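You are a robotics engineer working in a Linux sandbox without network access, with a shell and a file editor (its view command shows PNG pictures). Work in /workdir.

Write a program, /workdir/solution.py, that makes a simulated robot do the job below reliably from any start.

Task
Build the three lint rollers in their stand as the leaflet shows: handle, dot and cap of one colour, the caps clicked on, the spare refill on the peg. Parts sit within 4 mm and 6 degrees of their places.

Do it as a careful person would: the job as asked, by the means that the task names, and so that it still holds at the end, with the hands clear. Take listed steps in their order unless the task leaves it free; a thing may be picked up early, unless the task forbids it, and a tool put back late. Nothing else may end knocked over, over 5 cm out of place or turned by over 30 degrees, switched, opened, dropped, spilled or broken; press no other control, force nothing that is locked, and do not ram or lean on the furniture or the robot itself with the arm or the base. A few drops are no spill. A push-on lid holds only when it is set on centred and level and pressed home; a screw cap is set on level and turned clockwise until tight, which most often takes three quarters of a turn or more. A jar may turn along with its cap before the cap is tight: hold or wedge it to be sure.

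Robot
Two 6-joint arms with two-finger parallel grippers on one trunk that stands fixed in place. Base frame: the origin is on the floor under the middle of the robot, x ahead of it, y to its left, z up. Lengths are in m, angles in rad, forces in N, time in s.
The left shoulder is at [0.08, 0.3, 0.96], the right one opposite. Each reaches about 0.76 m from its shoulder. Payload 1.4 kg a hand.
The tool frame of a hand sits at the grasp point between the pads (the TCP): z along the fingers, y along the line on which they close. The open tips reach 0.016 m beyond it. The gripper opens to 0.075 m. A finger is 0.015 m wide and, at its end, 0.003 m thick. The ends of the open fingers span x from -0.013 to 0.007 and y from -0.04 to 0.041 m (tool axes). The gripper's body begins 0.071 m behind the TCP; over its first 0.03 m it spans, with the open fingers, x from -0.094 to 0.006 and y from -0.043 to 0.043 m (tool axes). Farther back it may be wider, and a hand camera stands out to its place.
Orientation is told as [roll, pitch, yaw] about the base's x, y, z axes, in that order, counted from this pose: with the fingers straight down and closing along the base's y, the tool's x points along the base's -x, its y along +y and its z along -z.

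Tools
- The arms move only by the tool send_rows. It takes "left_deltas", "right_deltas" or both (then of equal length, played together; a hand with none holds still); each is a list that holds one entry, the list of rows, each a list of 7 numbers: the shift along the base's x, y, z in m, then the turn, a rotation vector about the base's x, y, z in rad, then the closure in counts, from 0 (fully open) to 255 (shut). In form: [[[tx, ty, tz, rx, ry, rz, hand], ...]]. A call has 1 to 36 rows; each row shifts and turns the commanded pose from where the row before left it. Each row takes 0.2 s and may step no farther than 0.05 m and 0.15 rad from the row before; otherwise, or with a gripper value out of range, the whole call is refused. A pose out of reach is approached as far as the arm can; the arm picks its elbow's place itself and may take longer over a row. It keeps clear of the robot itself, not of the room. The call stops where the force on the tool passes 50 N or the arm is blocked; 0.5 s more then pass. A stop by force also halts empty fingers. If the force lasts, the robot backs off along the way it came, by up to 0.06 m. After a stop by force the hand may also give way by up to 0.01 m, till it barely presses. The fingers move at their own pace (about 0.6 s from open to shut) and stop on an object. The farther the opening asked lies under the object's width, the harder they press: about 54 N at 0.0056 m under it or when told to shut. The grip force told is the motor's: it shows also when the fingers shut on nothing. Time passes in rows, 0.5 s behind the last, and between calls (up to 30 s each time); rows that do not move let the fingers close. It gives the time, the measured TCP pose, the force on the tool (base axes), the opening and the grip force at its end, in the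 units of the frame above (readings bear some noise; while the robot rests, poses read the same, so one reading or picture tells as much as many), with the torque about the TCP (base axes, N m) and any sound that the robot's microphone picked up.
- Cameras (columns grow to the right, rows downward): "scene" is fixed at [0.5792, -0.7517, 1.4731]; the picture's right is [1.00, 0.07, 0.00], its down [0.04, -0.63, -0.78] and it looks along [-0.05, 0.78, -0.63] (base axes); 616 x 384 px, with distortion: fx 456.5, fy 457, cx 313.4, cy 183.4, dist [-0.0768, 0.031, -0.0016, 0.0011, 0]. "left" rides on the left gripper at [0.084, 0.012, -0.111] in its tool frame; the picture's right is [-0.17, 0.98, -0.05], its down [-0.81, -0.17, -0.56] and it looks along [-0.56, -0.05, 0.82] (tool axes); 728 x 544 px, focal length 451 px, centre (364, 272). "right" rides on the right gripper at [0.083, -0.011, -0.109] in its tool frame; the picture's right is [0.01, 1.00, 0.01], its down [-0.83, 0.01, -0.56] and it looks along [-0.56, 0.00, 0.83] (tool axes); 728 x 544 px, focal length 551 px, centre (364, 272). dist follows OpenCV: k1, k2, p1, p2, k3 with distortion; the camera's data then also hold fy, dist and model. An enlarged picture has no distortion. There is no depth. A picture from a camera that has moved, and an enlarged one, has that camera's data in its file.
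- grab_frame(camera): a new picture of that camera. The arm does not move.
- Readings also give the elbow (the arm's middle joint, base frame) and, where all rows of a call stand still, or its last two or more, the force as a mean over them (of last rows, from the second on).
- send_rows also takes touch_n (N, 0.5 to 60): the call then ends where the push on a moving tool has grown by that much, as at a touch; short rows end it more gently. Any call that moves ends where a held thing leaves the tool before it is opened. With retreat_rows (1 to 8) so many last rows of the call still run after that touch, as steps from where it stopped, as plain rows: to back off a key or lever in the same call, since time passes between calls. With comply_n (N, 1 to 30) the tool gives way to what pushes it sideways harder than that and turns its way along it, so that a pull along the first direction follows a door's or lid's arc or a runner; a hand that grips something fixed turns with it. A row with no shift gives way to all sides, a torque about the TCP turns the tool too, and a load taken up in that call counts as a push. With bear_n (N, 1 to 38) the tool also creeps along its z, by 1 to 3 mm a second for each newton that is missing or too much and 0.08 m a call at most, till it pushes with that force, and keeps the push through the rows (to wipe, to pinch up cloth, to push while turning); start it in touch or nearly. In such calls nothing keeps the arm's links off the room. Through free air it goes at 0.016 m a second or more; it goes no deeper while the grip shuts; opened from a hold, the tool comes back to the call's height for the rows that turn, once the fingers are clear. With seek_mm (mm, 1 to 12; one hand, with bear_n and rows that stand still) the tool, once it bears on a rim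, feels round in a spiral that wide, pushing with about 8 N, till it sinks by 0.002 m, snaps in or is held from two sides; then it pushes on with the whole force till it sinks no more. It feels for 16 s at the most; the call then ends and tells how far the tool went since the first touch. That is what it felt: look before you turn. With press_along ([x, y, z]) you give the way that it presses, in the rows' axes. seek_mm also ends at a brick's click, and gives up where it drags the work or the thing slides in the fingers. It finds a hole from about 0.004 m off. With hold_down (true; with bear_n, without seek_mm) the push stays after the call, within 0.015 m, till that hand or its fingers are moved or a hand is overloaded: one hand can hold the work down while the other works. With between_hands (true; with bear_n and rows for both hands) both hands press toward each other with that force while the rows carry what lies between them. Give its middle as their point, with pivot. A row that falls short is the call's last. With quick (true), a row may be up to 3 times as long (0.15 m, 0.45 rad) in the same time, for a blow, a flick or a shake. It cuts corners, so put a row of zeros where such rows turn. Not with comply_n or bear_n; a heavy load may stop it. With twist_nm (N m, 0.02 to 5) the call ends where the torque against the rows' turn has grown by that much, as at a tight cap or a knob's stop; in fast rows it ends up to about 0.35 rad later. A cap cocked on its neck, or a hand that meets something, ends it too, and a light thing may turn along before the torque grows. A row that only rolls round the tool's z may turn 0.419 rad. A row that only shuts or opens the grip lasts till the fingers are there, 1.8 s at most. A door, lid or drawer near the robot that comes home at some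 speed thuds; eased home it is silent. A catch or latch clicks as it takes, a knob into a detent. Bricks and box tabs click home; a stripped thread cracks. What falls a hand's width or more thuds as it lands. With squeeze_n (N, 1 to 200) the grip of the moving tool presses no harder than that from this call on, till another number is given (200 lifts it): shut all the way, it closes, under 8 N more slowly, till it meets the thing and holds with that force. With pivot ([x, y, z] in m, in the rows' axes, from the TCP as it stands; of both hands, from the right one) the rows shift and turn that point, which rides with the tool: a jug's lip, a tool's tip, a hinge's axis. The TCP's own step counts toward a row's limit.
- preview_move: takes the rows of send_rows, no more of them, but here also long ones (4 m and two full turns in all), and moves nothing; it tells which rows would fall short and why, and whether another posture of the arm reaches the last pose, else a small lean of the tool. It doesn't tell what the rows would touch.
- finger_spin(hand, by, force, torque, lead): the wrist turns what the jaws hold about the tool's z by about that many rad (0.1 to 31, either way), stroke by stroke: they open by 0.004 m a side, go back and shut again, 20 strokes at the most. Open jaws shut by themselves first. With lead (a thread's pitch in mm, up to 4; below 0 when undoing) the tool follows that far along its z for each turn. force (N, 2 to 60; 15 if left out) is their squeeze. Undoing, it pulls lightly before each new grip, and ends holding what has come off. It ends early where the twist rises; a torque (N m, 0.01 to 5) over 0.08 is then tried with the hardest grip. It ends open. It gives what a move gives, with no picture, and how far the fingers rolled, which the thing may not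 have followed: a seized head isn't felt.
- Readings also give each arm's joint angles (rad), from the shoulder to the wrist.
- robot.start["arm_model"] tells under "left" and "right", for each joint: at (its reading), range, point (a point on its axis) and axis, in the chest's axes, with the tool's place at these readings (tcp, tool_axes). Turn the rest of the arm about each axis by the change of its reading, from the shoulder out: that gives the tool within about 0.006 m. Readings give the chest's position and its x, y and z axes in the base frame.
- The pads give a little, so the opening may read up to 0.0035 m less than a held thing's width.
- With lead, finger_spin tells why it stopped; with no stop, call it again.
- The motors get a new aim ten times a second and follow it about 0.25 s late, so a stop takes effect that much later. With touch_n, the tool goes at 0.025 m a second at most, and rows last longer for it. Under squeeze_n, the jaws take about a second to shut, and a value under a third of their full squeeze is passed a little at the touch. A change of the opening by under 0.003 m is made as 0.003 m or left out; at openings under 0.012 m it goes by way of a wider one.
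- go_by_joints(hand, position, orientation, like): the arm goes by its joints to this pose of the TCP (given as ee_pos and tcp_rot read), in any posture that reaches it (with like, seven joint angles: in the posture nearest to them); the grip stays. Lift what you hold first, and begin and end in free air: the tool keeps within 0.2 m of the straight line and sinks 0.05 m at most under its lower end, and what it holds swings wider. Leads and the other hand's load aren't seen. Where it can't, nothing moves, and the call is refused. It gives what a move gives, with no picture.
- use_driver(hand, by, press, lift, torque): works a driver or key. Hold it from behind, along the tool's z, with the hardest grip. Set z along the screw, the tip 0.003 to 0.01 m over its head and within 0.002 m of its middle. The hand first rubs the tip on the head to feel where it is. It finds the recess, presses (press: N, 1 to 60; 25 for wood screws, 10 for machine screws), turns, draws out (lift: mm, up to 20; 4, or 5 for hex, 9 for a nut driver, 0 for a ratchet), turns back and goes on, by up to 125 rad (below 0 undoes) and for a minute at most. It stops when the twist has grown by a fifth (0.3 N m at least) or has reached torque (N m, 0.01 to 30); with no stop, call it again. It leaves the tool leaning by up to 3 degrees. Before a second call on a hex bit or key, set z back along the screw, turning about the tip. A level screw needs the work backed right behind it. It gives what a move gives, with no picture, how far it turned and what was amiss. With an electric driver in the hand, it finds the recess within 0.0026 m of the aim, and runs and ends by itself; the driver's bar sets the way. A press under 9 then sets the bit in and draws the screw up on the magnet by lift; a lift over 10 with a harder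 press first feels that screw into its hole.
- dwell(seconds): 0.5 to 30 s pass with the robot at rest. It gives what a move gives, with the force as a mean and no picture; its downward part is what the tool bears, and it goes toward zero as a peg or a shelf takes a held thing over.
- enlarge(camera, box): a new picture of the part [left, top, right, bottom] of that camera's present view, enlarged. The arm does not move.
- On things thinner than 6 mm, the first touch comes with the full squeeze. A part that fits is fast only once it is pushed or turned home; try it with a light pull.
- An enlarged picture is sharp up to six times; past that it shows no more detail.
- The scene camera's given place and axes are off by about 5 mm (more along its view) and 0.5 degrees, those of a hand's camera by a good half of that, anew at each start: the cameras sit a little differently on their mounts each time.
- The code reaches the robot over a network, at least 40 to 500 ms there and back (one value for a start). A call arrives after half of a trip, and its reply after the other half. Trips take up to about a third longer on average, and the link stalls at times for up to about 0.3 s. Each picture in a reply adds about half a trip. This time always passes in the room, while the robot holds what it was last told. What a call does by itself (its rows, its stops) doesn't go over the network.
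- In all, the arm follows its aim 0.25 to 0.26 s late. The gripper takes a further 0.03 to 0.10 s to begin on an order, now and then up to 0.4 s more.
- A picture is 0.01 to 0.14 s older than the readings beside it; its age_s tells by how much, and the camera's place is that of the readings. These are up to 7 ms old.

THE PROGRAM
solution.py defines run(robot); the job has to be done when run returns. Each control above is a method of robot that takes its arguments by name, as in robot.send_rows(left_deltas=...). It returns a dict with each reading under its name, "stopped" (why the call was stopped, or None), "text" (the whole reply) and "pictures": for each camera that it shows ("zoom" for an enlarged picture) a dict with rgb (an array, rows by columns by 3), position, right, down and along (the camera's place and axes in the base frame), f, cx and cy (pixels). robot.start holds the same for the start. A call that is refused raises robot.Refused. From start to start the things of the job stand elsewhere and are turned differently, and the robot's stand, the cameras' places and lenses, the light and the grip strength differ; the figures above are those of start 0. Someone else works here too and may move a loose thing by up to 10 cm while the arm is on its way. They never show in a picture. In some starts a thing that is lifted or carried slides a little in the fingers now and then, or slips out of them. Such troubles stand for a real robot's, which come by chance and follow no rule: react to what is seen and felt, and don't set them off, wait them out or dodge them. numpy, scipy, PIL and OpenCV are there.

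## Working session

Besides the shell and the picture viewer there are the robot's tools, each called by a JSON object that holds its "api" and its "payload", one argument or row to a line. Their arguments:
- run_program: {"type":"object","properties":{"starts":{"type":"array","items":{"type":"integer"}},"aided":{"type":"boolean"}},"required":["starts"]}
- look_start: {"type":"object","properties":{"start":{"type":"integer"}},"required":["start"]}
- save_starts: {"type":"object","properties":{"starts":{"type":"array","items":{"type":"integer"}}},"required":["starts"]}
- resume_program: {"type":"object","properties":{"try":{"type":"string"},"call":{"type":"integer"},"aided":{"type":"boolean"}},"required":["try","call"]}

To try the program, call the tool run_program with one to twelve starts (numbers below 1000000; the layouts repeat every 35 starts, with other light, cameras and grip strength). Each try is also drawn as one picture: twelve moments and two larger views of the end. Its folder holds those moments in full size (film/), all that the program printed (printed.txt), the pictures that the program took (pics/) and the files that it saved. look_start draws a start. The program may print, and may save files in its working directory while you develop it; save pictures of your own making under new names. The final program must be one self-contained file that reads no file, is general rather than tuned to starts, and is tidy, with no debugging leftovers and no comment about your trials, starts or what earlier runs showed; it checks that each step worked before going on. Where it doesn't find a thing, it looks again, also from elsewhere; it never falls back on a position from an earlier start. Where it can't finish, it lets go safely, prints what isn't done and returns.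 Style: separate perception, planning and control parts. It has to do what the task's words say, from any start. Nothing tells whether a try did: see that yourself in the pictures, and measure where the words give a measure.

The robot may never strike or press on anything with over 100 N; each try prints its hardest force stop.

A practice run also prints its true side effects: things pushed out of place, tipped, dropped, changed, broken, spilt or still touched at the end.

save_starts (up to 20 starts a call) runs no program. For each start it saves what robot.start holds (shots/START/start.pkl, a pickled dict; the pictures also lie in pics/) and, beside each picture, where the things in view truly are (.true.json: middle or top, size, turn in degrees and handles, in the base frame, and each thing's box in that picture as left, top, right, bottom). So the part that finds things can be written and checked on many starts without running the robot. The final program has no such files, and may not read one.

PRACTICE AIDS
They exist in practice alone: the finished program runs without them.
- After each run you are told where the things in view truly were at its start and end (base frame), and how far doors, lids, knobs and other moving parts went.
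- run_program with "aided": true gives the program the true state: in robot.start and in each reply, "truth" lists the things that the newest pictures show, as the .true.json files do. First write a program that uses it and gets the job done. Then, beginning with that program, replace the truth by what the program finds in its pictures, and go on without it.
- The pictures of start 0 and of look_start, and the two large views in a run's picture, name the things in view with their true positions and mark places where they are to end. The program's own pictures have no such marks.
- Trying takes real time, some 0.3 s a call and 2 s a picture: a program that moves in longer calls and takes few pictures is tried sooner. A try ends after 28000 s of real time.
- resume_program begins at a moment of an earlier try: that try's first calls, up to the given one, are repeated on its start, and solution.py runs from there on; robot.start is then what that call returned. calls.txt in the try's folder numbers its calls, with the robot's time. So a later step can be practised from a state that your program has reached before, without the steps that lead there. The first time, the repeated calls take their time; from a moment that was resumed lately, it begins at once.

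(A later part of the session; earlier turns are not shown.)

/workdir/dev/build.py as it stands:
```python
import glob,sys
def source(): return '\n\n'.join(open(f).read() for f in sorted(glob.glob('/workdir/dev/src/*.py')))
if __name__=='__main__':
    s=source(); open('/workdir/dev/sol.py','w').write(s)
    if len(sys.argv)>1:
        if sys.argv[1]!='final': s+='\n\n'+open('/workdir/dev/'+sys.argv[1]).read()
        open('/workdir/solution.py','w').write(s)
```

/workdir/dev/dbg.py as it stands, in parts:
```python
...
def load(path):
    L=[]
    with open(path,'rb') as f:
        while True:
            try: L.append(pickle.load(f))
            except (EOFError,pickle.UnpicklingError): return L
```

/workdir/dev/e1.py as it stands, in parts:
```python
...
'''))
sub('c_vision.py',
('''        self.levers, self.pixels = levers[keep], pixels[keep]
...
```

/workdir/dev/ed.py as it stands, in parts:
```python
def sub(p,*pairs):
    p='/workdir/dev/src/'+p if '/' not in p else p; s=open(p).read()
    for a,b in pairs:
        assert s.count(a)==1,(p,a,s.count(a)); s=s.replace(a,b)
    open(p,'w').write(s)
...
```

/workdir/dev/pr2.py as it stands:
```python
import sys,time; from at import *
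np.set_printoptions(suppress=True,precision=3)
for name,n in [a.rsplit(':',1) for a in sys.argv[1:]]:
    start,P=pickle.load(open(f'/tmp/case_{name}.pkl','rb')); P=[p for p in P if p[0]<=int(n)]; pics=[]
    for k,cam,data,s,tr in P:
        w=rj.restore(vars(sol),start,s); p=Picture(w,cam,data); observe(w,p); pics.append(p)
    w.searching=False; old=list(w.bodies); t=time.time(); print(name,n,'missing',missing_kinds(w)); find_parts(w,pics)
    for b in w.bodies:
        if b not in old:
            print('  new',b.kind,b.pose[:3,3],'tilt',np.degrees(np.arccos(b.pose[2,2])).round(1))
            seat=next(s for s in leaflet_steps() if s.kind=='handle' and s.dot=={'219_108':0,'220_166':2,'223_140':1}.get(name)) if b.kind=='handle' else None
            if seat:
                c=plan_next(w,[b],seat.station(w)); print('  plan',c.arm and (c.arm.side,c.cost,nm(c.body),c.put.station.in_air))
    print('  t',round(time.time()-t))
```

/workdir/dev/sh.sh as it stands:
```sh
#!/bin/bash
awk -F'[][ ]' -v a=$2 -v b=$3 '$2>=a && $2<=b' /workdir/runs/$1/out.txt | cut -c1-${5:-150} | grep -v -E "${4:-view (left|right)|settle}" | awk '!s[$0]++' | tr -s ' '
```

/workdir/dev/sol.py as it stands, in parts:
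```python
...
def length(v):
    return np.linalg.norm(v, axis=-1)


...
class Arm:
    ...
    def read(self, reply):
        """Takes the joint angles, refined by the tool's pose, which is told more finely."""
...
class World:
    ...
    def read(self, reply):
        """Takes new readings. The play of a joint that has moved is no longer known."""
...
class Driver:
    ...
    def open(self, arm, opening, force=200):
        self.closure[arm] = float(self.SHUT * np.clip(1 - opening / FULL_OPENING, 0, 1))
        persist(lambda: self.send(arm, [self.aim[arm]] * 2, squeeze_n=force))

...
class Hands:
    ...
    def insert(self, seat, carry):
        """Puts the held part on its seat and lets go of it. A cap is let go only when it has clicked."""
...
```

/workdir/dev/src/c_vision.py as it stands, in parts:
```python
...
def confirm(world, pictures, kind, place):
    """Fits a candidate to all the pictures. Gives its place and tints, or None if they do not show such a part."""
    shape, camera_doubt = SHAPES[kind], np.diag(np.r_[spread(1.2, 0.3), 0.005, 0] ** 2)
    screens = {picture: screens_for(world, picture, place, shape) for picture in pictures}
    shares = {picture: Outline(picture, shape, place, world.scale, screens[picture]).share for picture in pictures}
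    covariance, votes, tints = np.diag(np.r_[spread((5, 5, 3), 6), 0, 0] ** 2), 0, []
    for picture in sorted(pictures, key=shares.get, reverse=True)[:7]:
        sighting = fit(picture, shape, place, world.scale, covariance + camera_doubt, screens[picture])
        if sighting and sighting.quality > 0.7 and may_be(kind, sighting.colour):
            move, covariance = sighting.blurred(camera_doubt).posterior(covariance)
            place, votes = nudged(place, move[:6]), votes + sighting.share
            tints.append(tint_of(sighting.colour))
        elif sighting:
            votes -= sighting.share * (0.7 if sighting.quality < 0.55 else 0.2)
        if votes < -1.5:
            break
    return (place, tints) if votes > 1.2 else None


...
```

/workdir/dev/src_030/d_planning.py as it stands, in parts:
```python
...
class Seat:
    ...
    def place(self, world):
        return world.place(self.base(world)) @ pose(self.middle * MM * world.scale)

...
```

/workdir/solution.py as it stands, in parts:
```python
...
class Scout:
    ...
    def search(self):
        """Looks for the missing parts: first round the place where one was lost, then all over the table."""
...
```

```bash
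cd /workdir; dev/sh.sh 030_start237 296 321 "" 150; ls runs/030_start237/ov | awk '$0>="0305" && $0<="0322"'; python3 - <<'E'
import sys; sys.path.insert(0,'dev'); import pickle
start,P=pickle.load(open('/tmp/case_237_313.pkl','rb'))
for k,cam,data,s,tr in P[:12]: print(k,cam,[(t['centre'],t['tilt']) for t in tr if 'refill' in t['name']])
E
```

```text
[296 931s] travel right 1 [ 0.5 -0.1 2.9]
[297 938s] travel left 2 [-0.2 -1.2 -1. ]
[299 938s] pic scene s0 h9 h14 r3 d6 d15 c12
[299 938s] pic left r2 r3 r4
[299 938s] grasp 
[300 942s] slide [-1.1 2.3 -1.1] F [-2.6, 6.1, 0.1]
[301 942s] pic left r1 r2 r3 r4
[303 950s] slide [-0.1 0.1 0.3] F [-0.6, 0.7, 0.3]
[304 950s] pic left r1 r3 r4
[305 952s] close 0.0445 15.8
[306 956s] slide [-1.2 1.1 -8.1] F [-0.2, -0.1, -1.2]
[307 956s] pic left r1 r3 r4
[307 956s] plan r1 left cost 3.3 take None put 3.3 pitch 30 h 36 rel 0.045 GOAL
[309 971s] !! None thud
[309 971s] !! DROPPED 6 at [-8. 10. 30.]
[310 972s] !! None thud, thud
[311 976s] PRINT the left refill: it left the tool
[311 976s] search 
[312 982s] travel left 1 [ 0.2 0.4 -0.7]
[313 986s] travel right 1 [-0.6 0.4 -0.3]
[314 992s] travel left 1 [ 0.1 -0.2 0.8]
[315 992s] pic left s0 h14 r3 d6 c12 c13 MISS c11:0.12
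[316 996s] travel left 1 [ 0.4 0.1 -0.1]
[317 996s] pic left s0 h8 r2 r3 r4 c12 c13 MISS c11:0.16
[318 1001s] travel left 1 [-0.3 -0.6 -0.6]
[319 1001s] pic left s0 h8 r4 d5 c12 c13 MISS c11:0.16
[320 1006s] travel left 1 [0.1 0.5 0.1]
[321 1006s] pic scene s0 MISS c11:0.21
[321 1006s] found s0[ 0.478 -0.071 0.746] r2[ 0.472 -0.385 0.794] r3[ 0.568 -0.299 0.794] r4[ 0.411 -0.371 0.793] c11[0.339 0.053 0.752] c12[ 0.38
0307.jpg
0315.jpg
0317.jpg
0319.jpg
0321.jpg
315 left [([0.562, -0.298, 0.792], 0), ([0.406, -0.37, 0.792], 0), ([0.748, -0.355, 0.021], 90), ([0.466, -0.384, 0.792], 0)]
317 left [([0.562, -0.298, 0.792], 0), ([0.406, -0.37, 0.792], 0), ([0.748, -0.355, 0.021], 90), ([0.466, -0.384, 0.792], 0)]
319 left [([0.562, -0.298, 0.792], 0), ([0.406, -0.37, 0.792], 0), ([0.748, -0.355, 0.021], 90), ([0.466, -0.384, 0.792], 0)]
321 scene [([0.562, -0.298, 0.792], 0), ([0.406, -0.37, 0.792], 0), ([0.748, -0.355, 0.021], 90), ([0.466, -0.384, 0.792], 0)]
323 right [([0.562, -0.298, 0.792], 0), ([0.406, -0.37, 0.792], 0), ([0.748, -0.355, 0.021], 90), ([0.466, -0.384, 0.792], 0)]
325 right [([0.562, -0.298, 0.792], 0), ([0.406, -0.37, 0.792], 0), ([0.748, -0.355, 0.021], 90), ([0.466, -0.384, 0.792], 0)]
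327 right [([0.562, -0.298, 0.792], 0), ([0.406, -0.37, 0.792], 0), ([0.748, -0.355, 0.021], 90), ([0.466, -0.384, 0.792], 0)]
329 right [([0.562, -0.298, 0.792], 0), ([0.406, -0.37, 0.792], 0), ([0.748, -0.355, 0.021], 90), ([0.466, -0.384, 0.792], 0)]
331 right [([0.562, -0.298, 0.792], 0), ([0.406, -0.37, 0.792], 0), ([0.748, -0.355, 0.021], 90), ([0.466, -0.384, 0.792], 0)]
333 right [([0.562, -0.298, 0.792], 0), ([0.406, -0.37, 0.792], 0), ([0.748, -0.355, 0.021], 90), ([0.466, -0.384, 0.792], 0)]
335 right [([0.562, -0.298, 0.792], 0), ([0.406, -0.37, 0.792], 0), ([0.748, -0.355, 0.021], 90), ([0.466, -0.384, 0.792], 0)]
338 left [([0.562, -0.298, 0.792], 0), ([0.406, -0.37, 0.792], 0), ([0.748, -0.355, 0.021], 90), ([0.466, -0.384, 0.792], 0)]
```

```bash
cd /workdir/dev; pgrep -af fp.py; sleep 560; grep -c CASE fp.txt; grep "^FP" fp.txt | cut -c1-200; grep CASE fp.txt | grep -v "> \[\]"
```

```text
72
FP 210:550 cap 42.0 32.0 [ 0.55  -0.369  0.761] tint 0.18 | [(0.75, 1.0), (0.76, 1.0)]
FP 213:467 cap 22.0 23.0 [ 0.574 -0.356  0.752] tint 0.18 | [(0.71, 1.0), (0.78, 1.0), (0.74, 1.0)]
FP 213:467 cap 22.0 24.0 [ 0.588 -0.35   0.753] tint 0.1 | [(0.71, 1.0), (0.78, 1.0), (0.81, 1.0)]
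FP 213:467 cap 22.0 25.0 [ 0.565 -0.344  0.759] tint 0.11 | [(0.86, 1.0), (0.81, 1.0), (0.76, 1.0)]
FP 213:467 cap 22.0 26.0 [ 0.582 -0.336  0.76 ] tint 0.19 | [(0.79, 1.0), (0.83, 1.0), (0.9, 1.0)]
FP 213:467 cap 22.0 28.0 [ 0.601 -0.345  0.753] tint 0.14 | [(0.88, 1.0), (0.86, 1.0), (0.95, 0.9)]
FP 213:467 cap 22.0 25.0 [ 0.552 -0.356  0.754] tint 0.13 | [(0.81, 1.0), (0.75, 1.0), (0.86, 1.0)]
FP 213:467 cap 22.0 26.0 [ 0.548 -0.343  0.761] tint 0.17 | [(0.9, 1.0), (0.83, 1.0), (0.86, 1.0)]
FP 213:467 cap 42.0 33.0 [ 0.55  -0.339  0.763] tint 0.18 | [(0.85, 1.0), (0.73, 1.0), (0.91, 1.0)]
FP 213:467 cap 42.0 34.0 [ 0.555 -0.349  0.757] tint 0.19 | [(0.88, 1.0), (0.77, 1.0), (0.96, 1.0)]
FP 213:467 cap 42.0 33.0 [ 0.565 -0.338  0.762] tint 0.17 | [(0.82, 1.0), (0.77, 1.0), (0.77, 1.0)]
FP 213:467 cap 42.0 29.0 [ 0.592 -0.325  0.764] tint 0.08 | [(0.68, 1.0), (0.74, 1.0), (1.0, 0.89)]
FP 213:467 cap 42.0 32.0 [ 0.578 -0.319  0.77 ] tint 0.16 | [(0.9, 1.0), (0.79, 1.0), (0.94, 1.0)]
FP 213:618 cap 22.0 26.0 [ 0.607 -0.348  0.751] tint 0.16 | [(0.62, 1.0), (0.78, 1.0), (0.81, 1.0), (0.81, 1.0)]
FP 213:618 cap 22.0 29.0 [ 0.585 -0.353  0.752] tint 0.13 | [(0.83, 1.0), (0.68, 1.0), (0.82, 1.0), (0.87, 0.71)]
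FP 213:618 cap 22.0 27.0 [ 0.618 -0.333  0.756] tint 0.12 | [(0.78, 1.0), (0.8, 1.0), (0.82, 1.0), (0.76, 1.0)]
FP 213:618 cap 22.0 22.0 [ 0.58  -0.341  0.758] tint 0.16 | [(0.81, 1.0), (0.67, 1.0), (0.76, 1.0), (0.68, 0.85)]
FP 213:618 cap 22.0 26.0 [ 0.602 -0.337  0.756] tint 0.12 | [(0.8, 1.0), (0.89, 1.0), (0.77, 1.0), (0.86, 1.0)]
FP 213:618 cap 22.0 22.0 [ 0.545 -0.348  0.757] tint 0.2 | [(0.86, 1.0), (0.83, 1.0), (0.76, 1.0)]
FP 213:618 cap 42.0 28.0 [ 0.569 -0.333  0.763] tint 0.18 | [(0.85, 1.0), (0.77, 1.0), (0.81, 1.0), (0.75, 0.73)]
FP 213:618 cap 42.0 29.0 [ 0.546 -0.342  0.76 ] tint 0.17 | [(0.88, 1.0), (0.77, 1.0), (0.82, 1.0)]
FP 213:618 cap 42.0 27.0 [ 0.587 -0.329  0.762] tint 0.13 | [(0.66, 1.0), (0.81, 1.0), (0.73, 1.0), (0.81, 1.0)]
FP 219:438 cap 42.0 29.0 [0.628 0.347 0.769] tint 0.04 | [(0.71, 1.0), (0.72, 1.0)]
FP 220:397 cap 22.0 28.0 [0.657 0.313 0.762] tint 0.01 | [(0.72, 1.0), (0.72, 1.0), (0.44, 0.82)]
FP 220:397 cap 42.0 28.0 [0.645 0.29  0.768] tint 0.09 | [(0.77, 1.0), (0.78, 1.0), (0.35, 1.0)]
FP 227:338 cap 42.0 27.0 [ 0.441 -0.452  0.773] tint 0.15 | [(0.71, 0.97), (0.24, 0.89), (0.7, 0.77), (0.73, 0.74)]
FP 237:501 cap 42.0 45.0 [ 0.433 -0.169  0.765] tint 0.02 | [(0.78, 0.87), (0.7, 0.93), (0.45, 0.81)]
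CASE 220:313 4 ['refill', 'handle'] -> ['handle']
CASE 237:321 4 ['refill'] -> ['refill']
CASE 237:501 4 ['refill', 'cap'] -> ['refill']
CASE 237:692 14 ['refill'] -> ['refill']
CASE 237:753 14 ['refill'] -> ['refill']
CASE 237:814 14 ['refill'] -> ['refill']
CASE 240:384 4 ['refill'] -> ['refill']
```

```bash
cd /workdir/dev; md5sum ../solution.py; ls /tmp/case* ; python3 - <<'E'
import re,numpy as np
for kind in ('cap','handle','drum','refill'):
    T=[(float(re.search(r'tint (\S+)',l)[1]),np.mean([q for q,s in eval(l.split('|')[1]) if q>.7])) for l in open('fp.txt') if l.startswith('TP') and f' {kind} ' in l]
    T=np.array(T); print(kind,len(T),'tint',np.sort(T[:,0])[:12],'q',np.sort(T[:,1])[:10].round(2))
E
grep "^TP" fp.txt | awk '$3=="cap" && ($4!="0.0" || $5>20)' | cut -c1-150;  grep "^TP" fp.txt | awk '($3=="drum"||$3=="refill") && ($4!="0.0" && $4!="90.0")' | cut -c1-150; grep "^TP" fp.txt | awk '($3=="handle") && ($4!="82.0" && $4!="90.0")' | cut -c1-150
```

```text
b99a53725142331c8b33dcc170f8cfbd  ../solution.py
/tmp/case_219_108.pkl
/tmp/case_219_432.pkl
/tmp/case_220_166.pkl
/tmp/case_223_140.pkl
/tmp/case_237_313.pkl
cap 53 tint [0.31 0.33 0.33 0.33 0.33 0.33 0.33 0.34 0.36 0.36 0.36 0.37] q [0.87 0.87 0.88 0.89 0.9  0.9  0.9  0.9  0.9  0.9 ]
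handle 52 tint [0.28 0.28 0.29 0.29 0.3  0.3  0.31 0.31 0.31 0.32 0.33 0.33] q [0.84 0.93 0.93 0.93 0.94 0.95 0.95 0.95 0.95 0.95]
drum 49 tint [0.01 0.01 0.01 0.02 0.02 0.02 0.03 0.03 0.03 0.03 0.03 0.04] q [0.87 0.9  0.92 0.92 0.93 0.93 0.94 0.95 0.95 0.95]
refill 62 tint [0.   0.01 0.01 0.01 0.01 0.01 0.02 0.02 0.02 0.02 0.03 0.03] q [0.77 0.81 0.81 0.84 0.88 0.89 0.89 0.9  0.91 0.91]
TP 210:86 cap 180.0 180.0 [ 0.493 -0.002  0.742] tint 0.38 | [(0.88, 1.0), (0.84, 1.0), (0.75, 1.0), (1.0, 1.0)]
TP 210:86 cap 22.0 1.0 [ 0.492 -0.002  0.754] tint 0.39 | [(0.95, 1.0), (0.95, 1.0), (0.91, 1.0), (0.87, 1.0)]
TP 219:438 cap 22.0 40.0 [0.431 0.023 0.771] tint 0.33 | [(1.0, 1.0), (1.0, 1.0), (1.0, 1.0)]
TP 219:114 handle 0.0 1.0 [0.469 0.053 0.856] tint 0.76 | [(0.89, 0.54), (0.79, 0.53), (0.85, 0.53)]
TP 220:172 handle 0.0 0.0 [ 0.54  -0.132  0.852] tint 0.32 | [(0.97, 1.0), (0.92, 0.83), (0.97, 0.69), (1.0, 0.56)]
TP 223:146 handle 0.0 0.0 [0.46  0.006 0.85 ] tint 0.36 | [(0.97, 1.0), (0.91, 0.4), (0.94, 0.41), (0.97, 0.39)]
```

```bash
cd /workdir/dev; export OMP_NUM_THREADS=1 OPENBLAS_NUM_THREADS=1; python3 - <<'E'
from ed import *
sub('c_vision.py',('''    return (place, tints) if votes > 1.2 else None
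''','''    if votes <= 1.2:
        return None
    may_be_any_edge = kind == "cap" and abs(place[2, 2]) < 0.95 and length(np.mean(tints, axis=0)) < 0.26
    return None if may_be_any_edge else (place, tints)
'''))
E
python3 build.py; python3 pr2.py 219_432:438; grep -n "searching" src/*.py; sed -n '/^def surroundings/,/^def /p' src/d_planning.py; python3 - <<'E'
import pickle
for c,col in (('219_108','orange'),('220_166','blue'),('223_140','teal')):
    start,P=pickle.load(open(f'/tmp/case_{c}.pkl','rb')); print([t['tilt'] for k,cam,data,s,tr in P for t in tr if col+' roller handle' in t['name']])
E
```

```text
219_432 438 missing ['cap']
  new cap [0.431 0.023 0.771] tilt 40.3
  t 4
src/b_estimate.py:113:        self.searching = True  # parts may stand anywhere on the table
src/c_vision.py:309:    elif world.stand.misses and not world.searching:
src/d_planning.py:72:    solids.add_box(frame, (-1, -2, -0.5), (1, 2, 0.1 if world.searching else -BOARD_THICKNESS))
src/f_scout.py:99:                world.searching = True
src/f_scout.py:104:                world.searching = False
def surroundings(world, without=()):
    """Everything that is not in a hand."""
    solids = Solids()
    for low, high in TRUNK:
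        solids.add_box(np.eye(4), low, high)
    if world.stand is None:
        lowest = min(arm.tool()[2, 3] for arm in world.arms.values())
        solids.add_box(np.eye(4), (0, -2, 0), (2, 2, min(lowest, TRUNK[0][1][2] + 0.05) - 0.05))
        return solids
    frame, scale = world.board, world.scale
    solids.add_box(frame, (-1, -2, -0.5), (1, 2, 0.1 if world.searching else -BOARD_THICKNESS))
    solids.add_box(frame, (*BOARD[0] * scale, -0.1), (*BOARD[1] * scale, 0))
    solids.add(world.stand.pose @ pose(PLATE.centre * scale), PLATE.half * scale)
    for x, y, half_width in np.array(RESTS) * scale:
        solids.add_box(frame, (x - 0.005, y - half_width, 0), (x + 0.005, y + half_width, 0.026 * scale))
    for low, high in KEEP_OUT:
        solids.add_box(frame, low, high)
    for body in world.present():
        if body not in without and not isinstance(body.carrier, Arm):
            solids.add_hull(world.place(body), body.shape.hull * scale)
    return solids


def part_balls(hull):
[0, 0, 0, 0, 0, 0, 0, 0, 0, 0, 0, 0, 0, 0, 0, 0, 0, 0, 0, 0, 0, 0, 0, 0, 0, 0, 0, 0, 0, 0, 0, 0]
[0, 0, 0, 0, 0, 0, 0, 0, 0, 0, 0, 0, 0, 0, 0, 0, 0, 0, 0, 0, 0, 0, 0, 0, 0, 0, 0, 0, 0, 0, 0, 0]
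[0, 0, 0, 0, 0, 0, 0, 0, 0, 0, 0, 0, 0, 0, 0, 0, 0, 0, 0, 0, 0, 0, 0, 0, 0, 0, 0, 0, 0, 0, 0, 0]
```

```bash
cd /workdir/dev; cat src/g_handling.py
```

```text
# ======================================================================================================
# Skills: handling the parts
# ======================================================================================================

SQUEEZE = {"handle": 200, "drum": 40, "refill": 20, "cap": 200}  # N; 200 is the gripper's all
PRESS_STEPS = (6, 12, 18, 23, 28, 33, 38)  # N
MOST_MISSES = 3  # a held part that is missed in more pictures than this is put down and looked for
ENTRY_AIMS = ((0, 0), (0, 0), (-2, 0), (0, 0), (1, 2), (1, -2), (-3, 0))  # beside a seat's middle, try after try (mm)


class Hands:
    """Takes parts, sets them down, passes them on and fits them."""

    def __init__(self, world, driver, scout):
        self.world, self.driver, self.scout = world, driver, scout
        self.origins = {}  # the station at which each part was last taken

    def withdraw(self, arm, stroke):
        """Goes back to the top of the stroke, the way that the hand came."""
        rise = (arm.tool(stroke.postures[-1]) - arm.tool())[:3, 3] @ stroke.up
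        top = shifted(arm.tool(), rise * stroke.up)
        if not persist(lambda: self.driver.slide(arm, top, 0.06), 2):
            persist(lambda: self.driver.travel(arm, stroke.postures[-1:], 0.06), 1)

    def grasp(self, carry):
        """Comes down round the part, looking as it goes, and shuts the fingers on it."""
        world, driver, arm, body, stroke = self.world, self.driver, carry.arm, carry.body, carry.take

        def tool_at(height):
            return shifted(stroke.part_at(world.place(body)) @ carry.grip.tool, height * stroke.up)

        for height, speed, tolerance in ((0.036, 0.06, (2, 2, 6)), (0.001, 0.035, (2, 2, 3))):
            driver.slide(arm, tool_at(height + 0.002), speed)
            has_to_show = height > carry.grip.sink and not isinstance(body.carrier, Arm)
            if body not in self.scout.look(arm) and body.misses and has_to_show:
                raise Setback(f"the {body.kind} is not seen between the fingers")
            driver.settle(arm, tool_at(height), np.multiply(tolerance, MM))
        if carry.grip.sink:
            driver.slide(arm, tool_at(-carry.grip.sink), 0.02)
        driver.close(arm, SQUEEZE[body.kind])
        if abs(arm.opening + 0.001 - carry.grip.width) > 0.004:
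            driver.open(arm, max(stroke.opening, arm.opening + 0.008))
            body.misses += 1
            raise Setback(f"the fingers missed the {body.kind}")
        world.hand_to(body, arm)
        world.centre_in_hand(body)
        body.misses = 0

    def take(self, carry):
        world, scout, arm, body, stroke = self.world, self.scout, carry.arm, carry.body, carry.take
        self.driver.open(arm, stroke.opening)
        self.driver.go(arm, stroke.postures)
        scout.study(scout.scene_picture(body.pose[:3, 3], 0.3), scout.picture(arm))
        near = [other for other in world.carried(None) if length((other.pose - body.pose)[:3, 3]) < 0.25]
        if any(other.misses for other in near):
            scout.check(near)
            self.driver.go(arm, stroke.postures)
        if length((world.place(body) - stroke.part)[:3, 3]) > 0.006:
            raise Setback(f"the {body.kind} has shifted")
        self.origins[body] = stroke.station
        try:
            self.grasp(carry)
        finally:
            self.withdraw(arm, stroke)
        self.look_at_held(body)
        if body.misses > 1:  # something else may have come up with it
            self.set_down(replace(carry, put=stroke))
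            raise Setback(f"the {body.kind} was not seen in the hand")

    def look_at_held(self, body, *more_arms):
        """Measures how the part lies in the fingers."""
        arm = body.carrier
        if not self.driver.holds_something(arm):
            raise Setback(f"the {body.kind} slipped out of the fingers")
        pictures = [self.scout.picture(each) for each in (arm, *more_arms)]
        if body not in self.scout.study(*pictures):
            self.world.loosen(body.slots, spread((8, 1, 8), (2, 12, 2)))
            self.scout.study(*pictures)

    def bring(self, carry, stages=()):
        """Takes the held part to the top of its stroke."""
        self.driver.go(carry.arm, carry.put.postures, stages)
        self.look_at_held(carry.body)
        self.check_grip(carry)

    def check_grip(self, carry):
        """Makes sure that the part is still held as planned."""
        change = carry.grip.tool @ carry.body.pose
        if length(change[:3, 3]) > 0.007 or angle_between(change[:3, 2], Z) > 7 * DEG:
            raise Setback(f"the {carry.body.kind} has slid in the fingers")

    def set_down(self, carry):
        arm, body, stroke = carry.arm, carry.body, carry.put
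        self.bring(carry)
        tool = stroke.part @ invert(body.pose)
        try:
            self.driver.slide(arm, shifted(tool, 0.011 * Z))
            self.driver.settle(arm, shifted(tool, 0.009 * Z), 0.002)
            self.driver.slide(arm, shifted(tool, -0.002 * Z), 0.02)
            self.driver.open(arm, stroke.opening)
            self.world.put(body, stroke.part, spread(3, 1))
            body.misses = 1  # it has yet to be seen standing there
        finally:
            self.withdraw(arm, stroke)

    def put_away(self, body):
        carry = plan_parking(self.world, body, self.origins[body])
        if carry.arm is None:
            raise Impasse(f"there is no place to put the {body.kind} down")
        self.set_down(carry)

    def let_go(self, body):
        """Lowers the held part as far as there is room, and opens the hand there."""
        arm = body.carrier
        tools = shifted(arm.tool(), np.outer(np.arange(0, -0.4, -0.004), Z))
        q = np.nan_to_num(arm.solve(tools))
        free = np.isfinite(strain(arm, q)) & (surroundings(self.world).clearance(occupied(self.world, arm, q)) > 0)
        self.driver.slide(arm, tools[max(free.argmin() - 1, 0)])
        self.driver.open(arm, arm.opening + 0.016)
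        self.scout.lose(body)
        self.driver.slide(arm, tools[0])

    def hand_over(self, carry, goal):
        world, driver, giver, body = self.world, self.driver, carry.arm, carry.body
        driver.go(giver, carry.put.postures[::-1])
        self.look_at_held(body)
        station = replace(carry.put.station, pose=world.place(body))
        takeover = plan_takeover(world, body, station, goal, giver, giver.joints)
        if takeover.arm is None:
            raise Setback(f"the other hand cannot take the {body.kind}")
        driver.open(takeover.arm, takeover.take.opening)
        if not driver.reach(takeover.arm, takeover.take.postures[-1]):
            raise Setback(f"the other hand cannot get to the {body.kind}")
        self.look_at_held(body, takeover.arm)
        try:
            self.grasp(takeover)
        except Setback:
            self.withdraw(takeover.arm, takeover.take)
            raise
        driver.open(giver, carry.put.opening)
        self.withdraw(giver, carry.put)
        driver.rest(giver)
        self.look_at_held(body)

    def tool_over(self, seat, carry, offset):
        """The tool's pose that has the held part at this offset from its seat."""
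        return carry.put.part_at(seat.place(self.world) @ pose(offset)) @ invert(carry.body.pose)

    def hover(self, seat, carry):
        return self.tool_over(seat, carry, (seat.entry(self.world) + 0.014) * Z)

    def line_up(self, seat, carry):
        """Brings the held part just over its seat, and has the other hand look at the two from two sides."""
        world, scout, arm, watcher = self.world, self.scout, carry.arm, self.world.other(carry.arm)
        stack = [seat.base(world), *world.carried(seat.base(world))]
        reserved = [carry.put.postures[-1], carry.put.postures[0], arm.solve(self.hover(seat, carry))]
        side = np.sign(np.cross(seat.mouth(world) - watcher.kinematics.points[0], watcher.tool()[:3, 2])[2])
        for turn in (0.65 * side, -0.65 * side):
            picture = scout.view(watcher, seat.mouth(world), turn, elevation=0.45, distance=0.28, reserved=reserved)
            seen = scout.study(picture or scout.scene_picture(seat.mouth(world), 0.25))
            if any(body.misses for body in stack) and not any(body in seen for body in stack):
                world.stand.misses += 2
            if world.stand.misses > 1:
                raise Setback("the seat is not seen where it was")
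            if turn * side > 0:
                self.driver.slide(arm, self.hover(seat, carry))
                world.loosen(carry.body.slots, spread(0.8, 0.4))
                scout.look(watcher)
        if carry.body.misses > MOST_MISSES:
            raise Setback(f"the {seat.kind} is not seen in the hand")

    def enter(self, seat, carry, aim):
        """Lowers the held part's end onto its seat in short steps, and tells whether it went in.

        An end that meets a rim would skid off as the arm gives way, so each step steers against that.
        """
        world, driver, arm = self.world, self.driver, carry.arm
        mouth, deep_enough = np.r_[aim, seat.entry(world)], 0.0045 if seat.kind == "cap" else 0.006
        skid = driver.skid(arm, seat.mouth(world)) @ seat.place(world)[:3, :3]
        start = self.tool_over(seat, carry, mouth + 0.009 * Z - 0.002 * skid)
        driver.settle(arm, start, MM * np.array([1.3, 1.3, 5]), local(start, seat.mouth(world)))
        depth, sunk, steer = 0.0, 0.0, np.zeros(3)
        while sunk < deep_enough and depth < 0.014 + 5 * sunk:
            depth += 0.005
            offset = mouth + steer - depth * Z - (depth - sunk - 0.002) * skid
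            driver.slide(arm, self.tool_over(seat, carry, offset), 0.012)
            miss = seat.offset(world, carry.body) - mouth
            sunk, steer = max(-miss[2], 0), (steer - 0.6 * miss * [1, 1, 0]).clip(-0.004, 0.004)
        return sunk >= deep_enough

    def click_on(self, seat, cap):
        """Presses the cap home if it is seen to have found the rod. Tells whether it has clicked."""
        self.scout.look(self.world.other(cap.carrier))
        return self.driver.heard_click() or seat.holds(self.world, cap, 0.0065, 0.004) and self.press_home(seat, cap)

    def press_home(self, seat, body):
        """Bears down on the held part, harder step by step, till a cap clicks or another part is down."""
        world, driver, arm = self.world, self.driver, body.carrier
        home, point = shifted(arm.tool(), -seat.offset(world, body)[2] * Z), world.place(body)[:3, 3]
        for force in PRESS_STEPS if body.kind == "cap" else PRESS_STEPS[:2]:
            if not persist(lambda: driver.press(arm, home, force, point), 1):
                driver.rest(world.other(arm))
            above = seat.offset(world, body)[2]
            is_home = driver.heard_click() if body.kind == "cap" else above < 0
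            gives_way = above < -0.004 - 0.0007 * force  # more than the arm bends
            if is_home or gives_way or not driver.holds_something(arm):
                break
        persist(lambda: driver.press(arm, home, 0, point), 1)
        return is_home

    def insert(self, seat, carry):
        """Puts the held part on its seat and lets go of it. A cap is let go only when it has clicked."""
        world, driver, arm, body = self.world, self.driver, carry.arm, carry.body
        for attempt, aim in enumerate(MM * np.array(ENTRY_AIMS)):
            if attempt:
                driver.slide(arm, self.hover(seat, carry), 0.03)
                self.unsettle(seat)
                self.look_at_held(body, world.other(arm))
                self.check_grip(carry)
            if attempt % 3 == 0:
                self.line_up(seat, carry)
                self.check_grip(carry)
            is_in = self.enter(seat, carry, aim)
            if seat.kind == "cap":
                is_in = self.click_on(seat, body)
            elif is_in:
                driver.slide(arm, self.tool_over(seat, carry, carry.put.release * Z), 0.04)
            if is_in:
                return driver.open(arm, carry.put.opening)
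        raise Setback("it does not go in")

    def unsettle(self, seat):
        """A touch may have shifted the stand a little, and tipped a handle in its socket."""
        self.world.loosen(self.world.stand.slots, spread((0.5, 0.5, 0), (0, 0, 0.2)))
        if seat.handle:
            self.world.loosen(seat.handle.part.slots, spread((0.4, 0.4, 0), 0.3))

    def press_again(self, seat):
        """Grips a part that is on its seat but not home, and presses it down."""
        world, body = self.world, seat.part
        station = replace(seat.station(world), pose=world.place(body), releases=(0.0,), either_end=False)
        takes = plan_takes(world, body, station, world.arms.values(), surroundings(world, [body]))
        if not takes:
            raise Impasse("it cannot be gripped again")
        carry = min(takes, key=lambda take: take.cost)
        self.driver.open(carry.arm, carry.take.opening)
        self.driver.go(carry.arm, carry.take.postures)
        try:
            self.grasp(carry)
            self.press_home(seat, body)
        finally:
            self.driver.open(carry.arm, carry.take.opening)
            world.hand_to(body, seat.base(world))
            self.withdraw(carry.arm, carry.take)
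```

```bash
cd /workdir/dev; export OMP_NUM_THREADS=1 OPENBLAS_NUM_THREADS=1; cp -r src src_031; python3 build.py h7.py; python3 -c "import ast;ast.parse(open('../solution.py').read())"; awk 'length>120' sol.py | wc -l
```

```text
0
```

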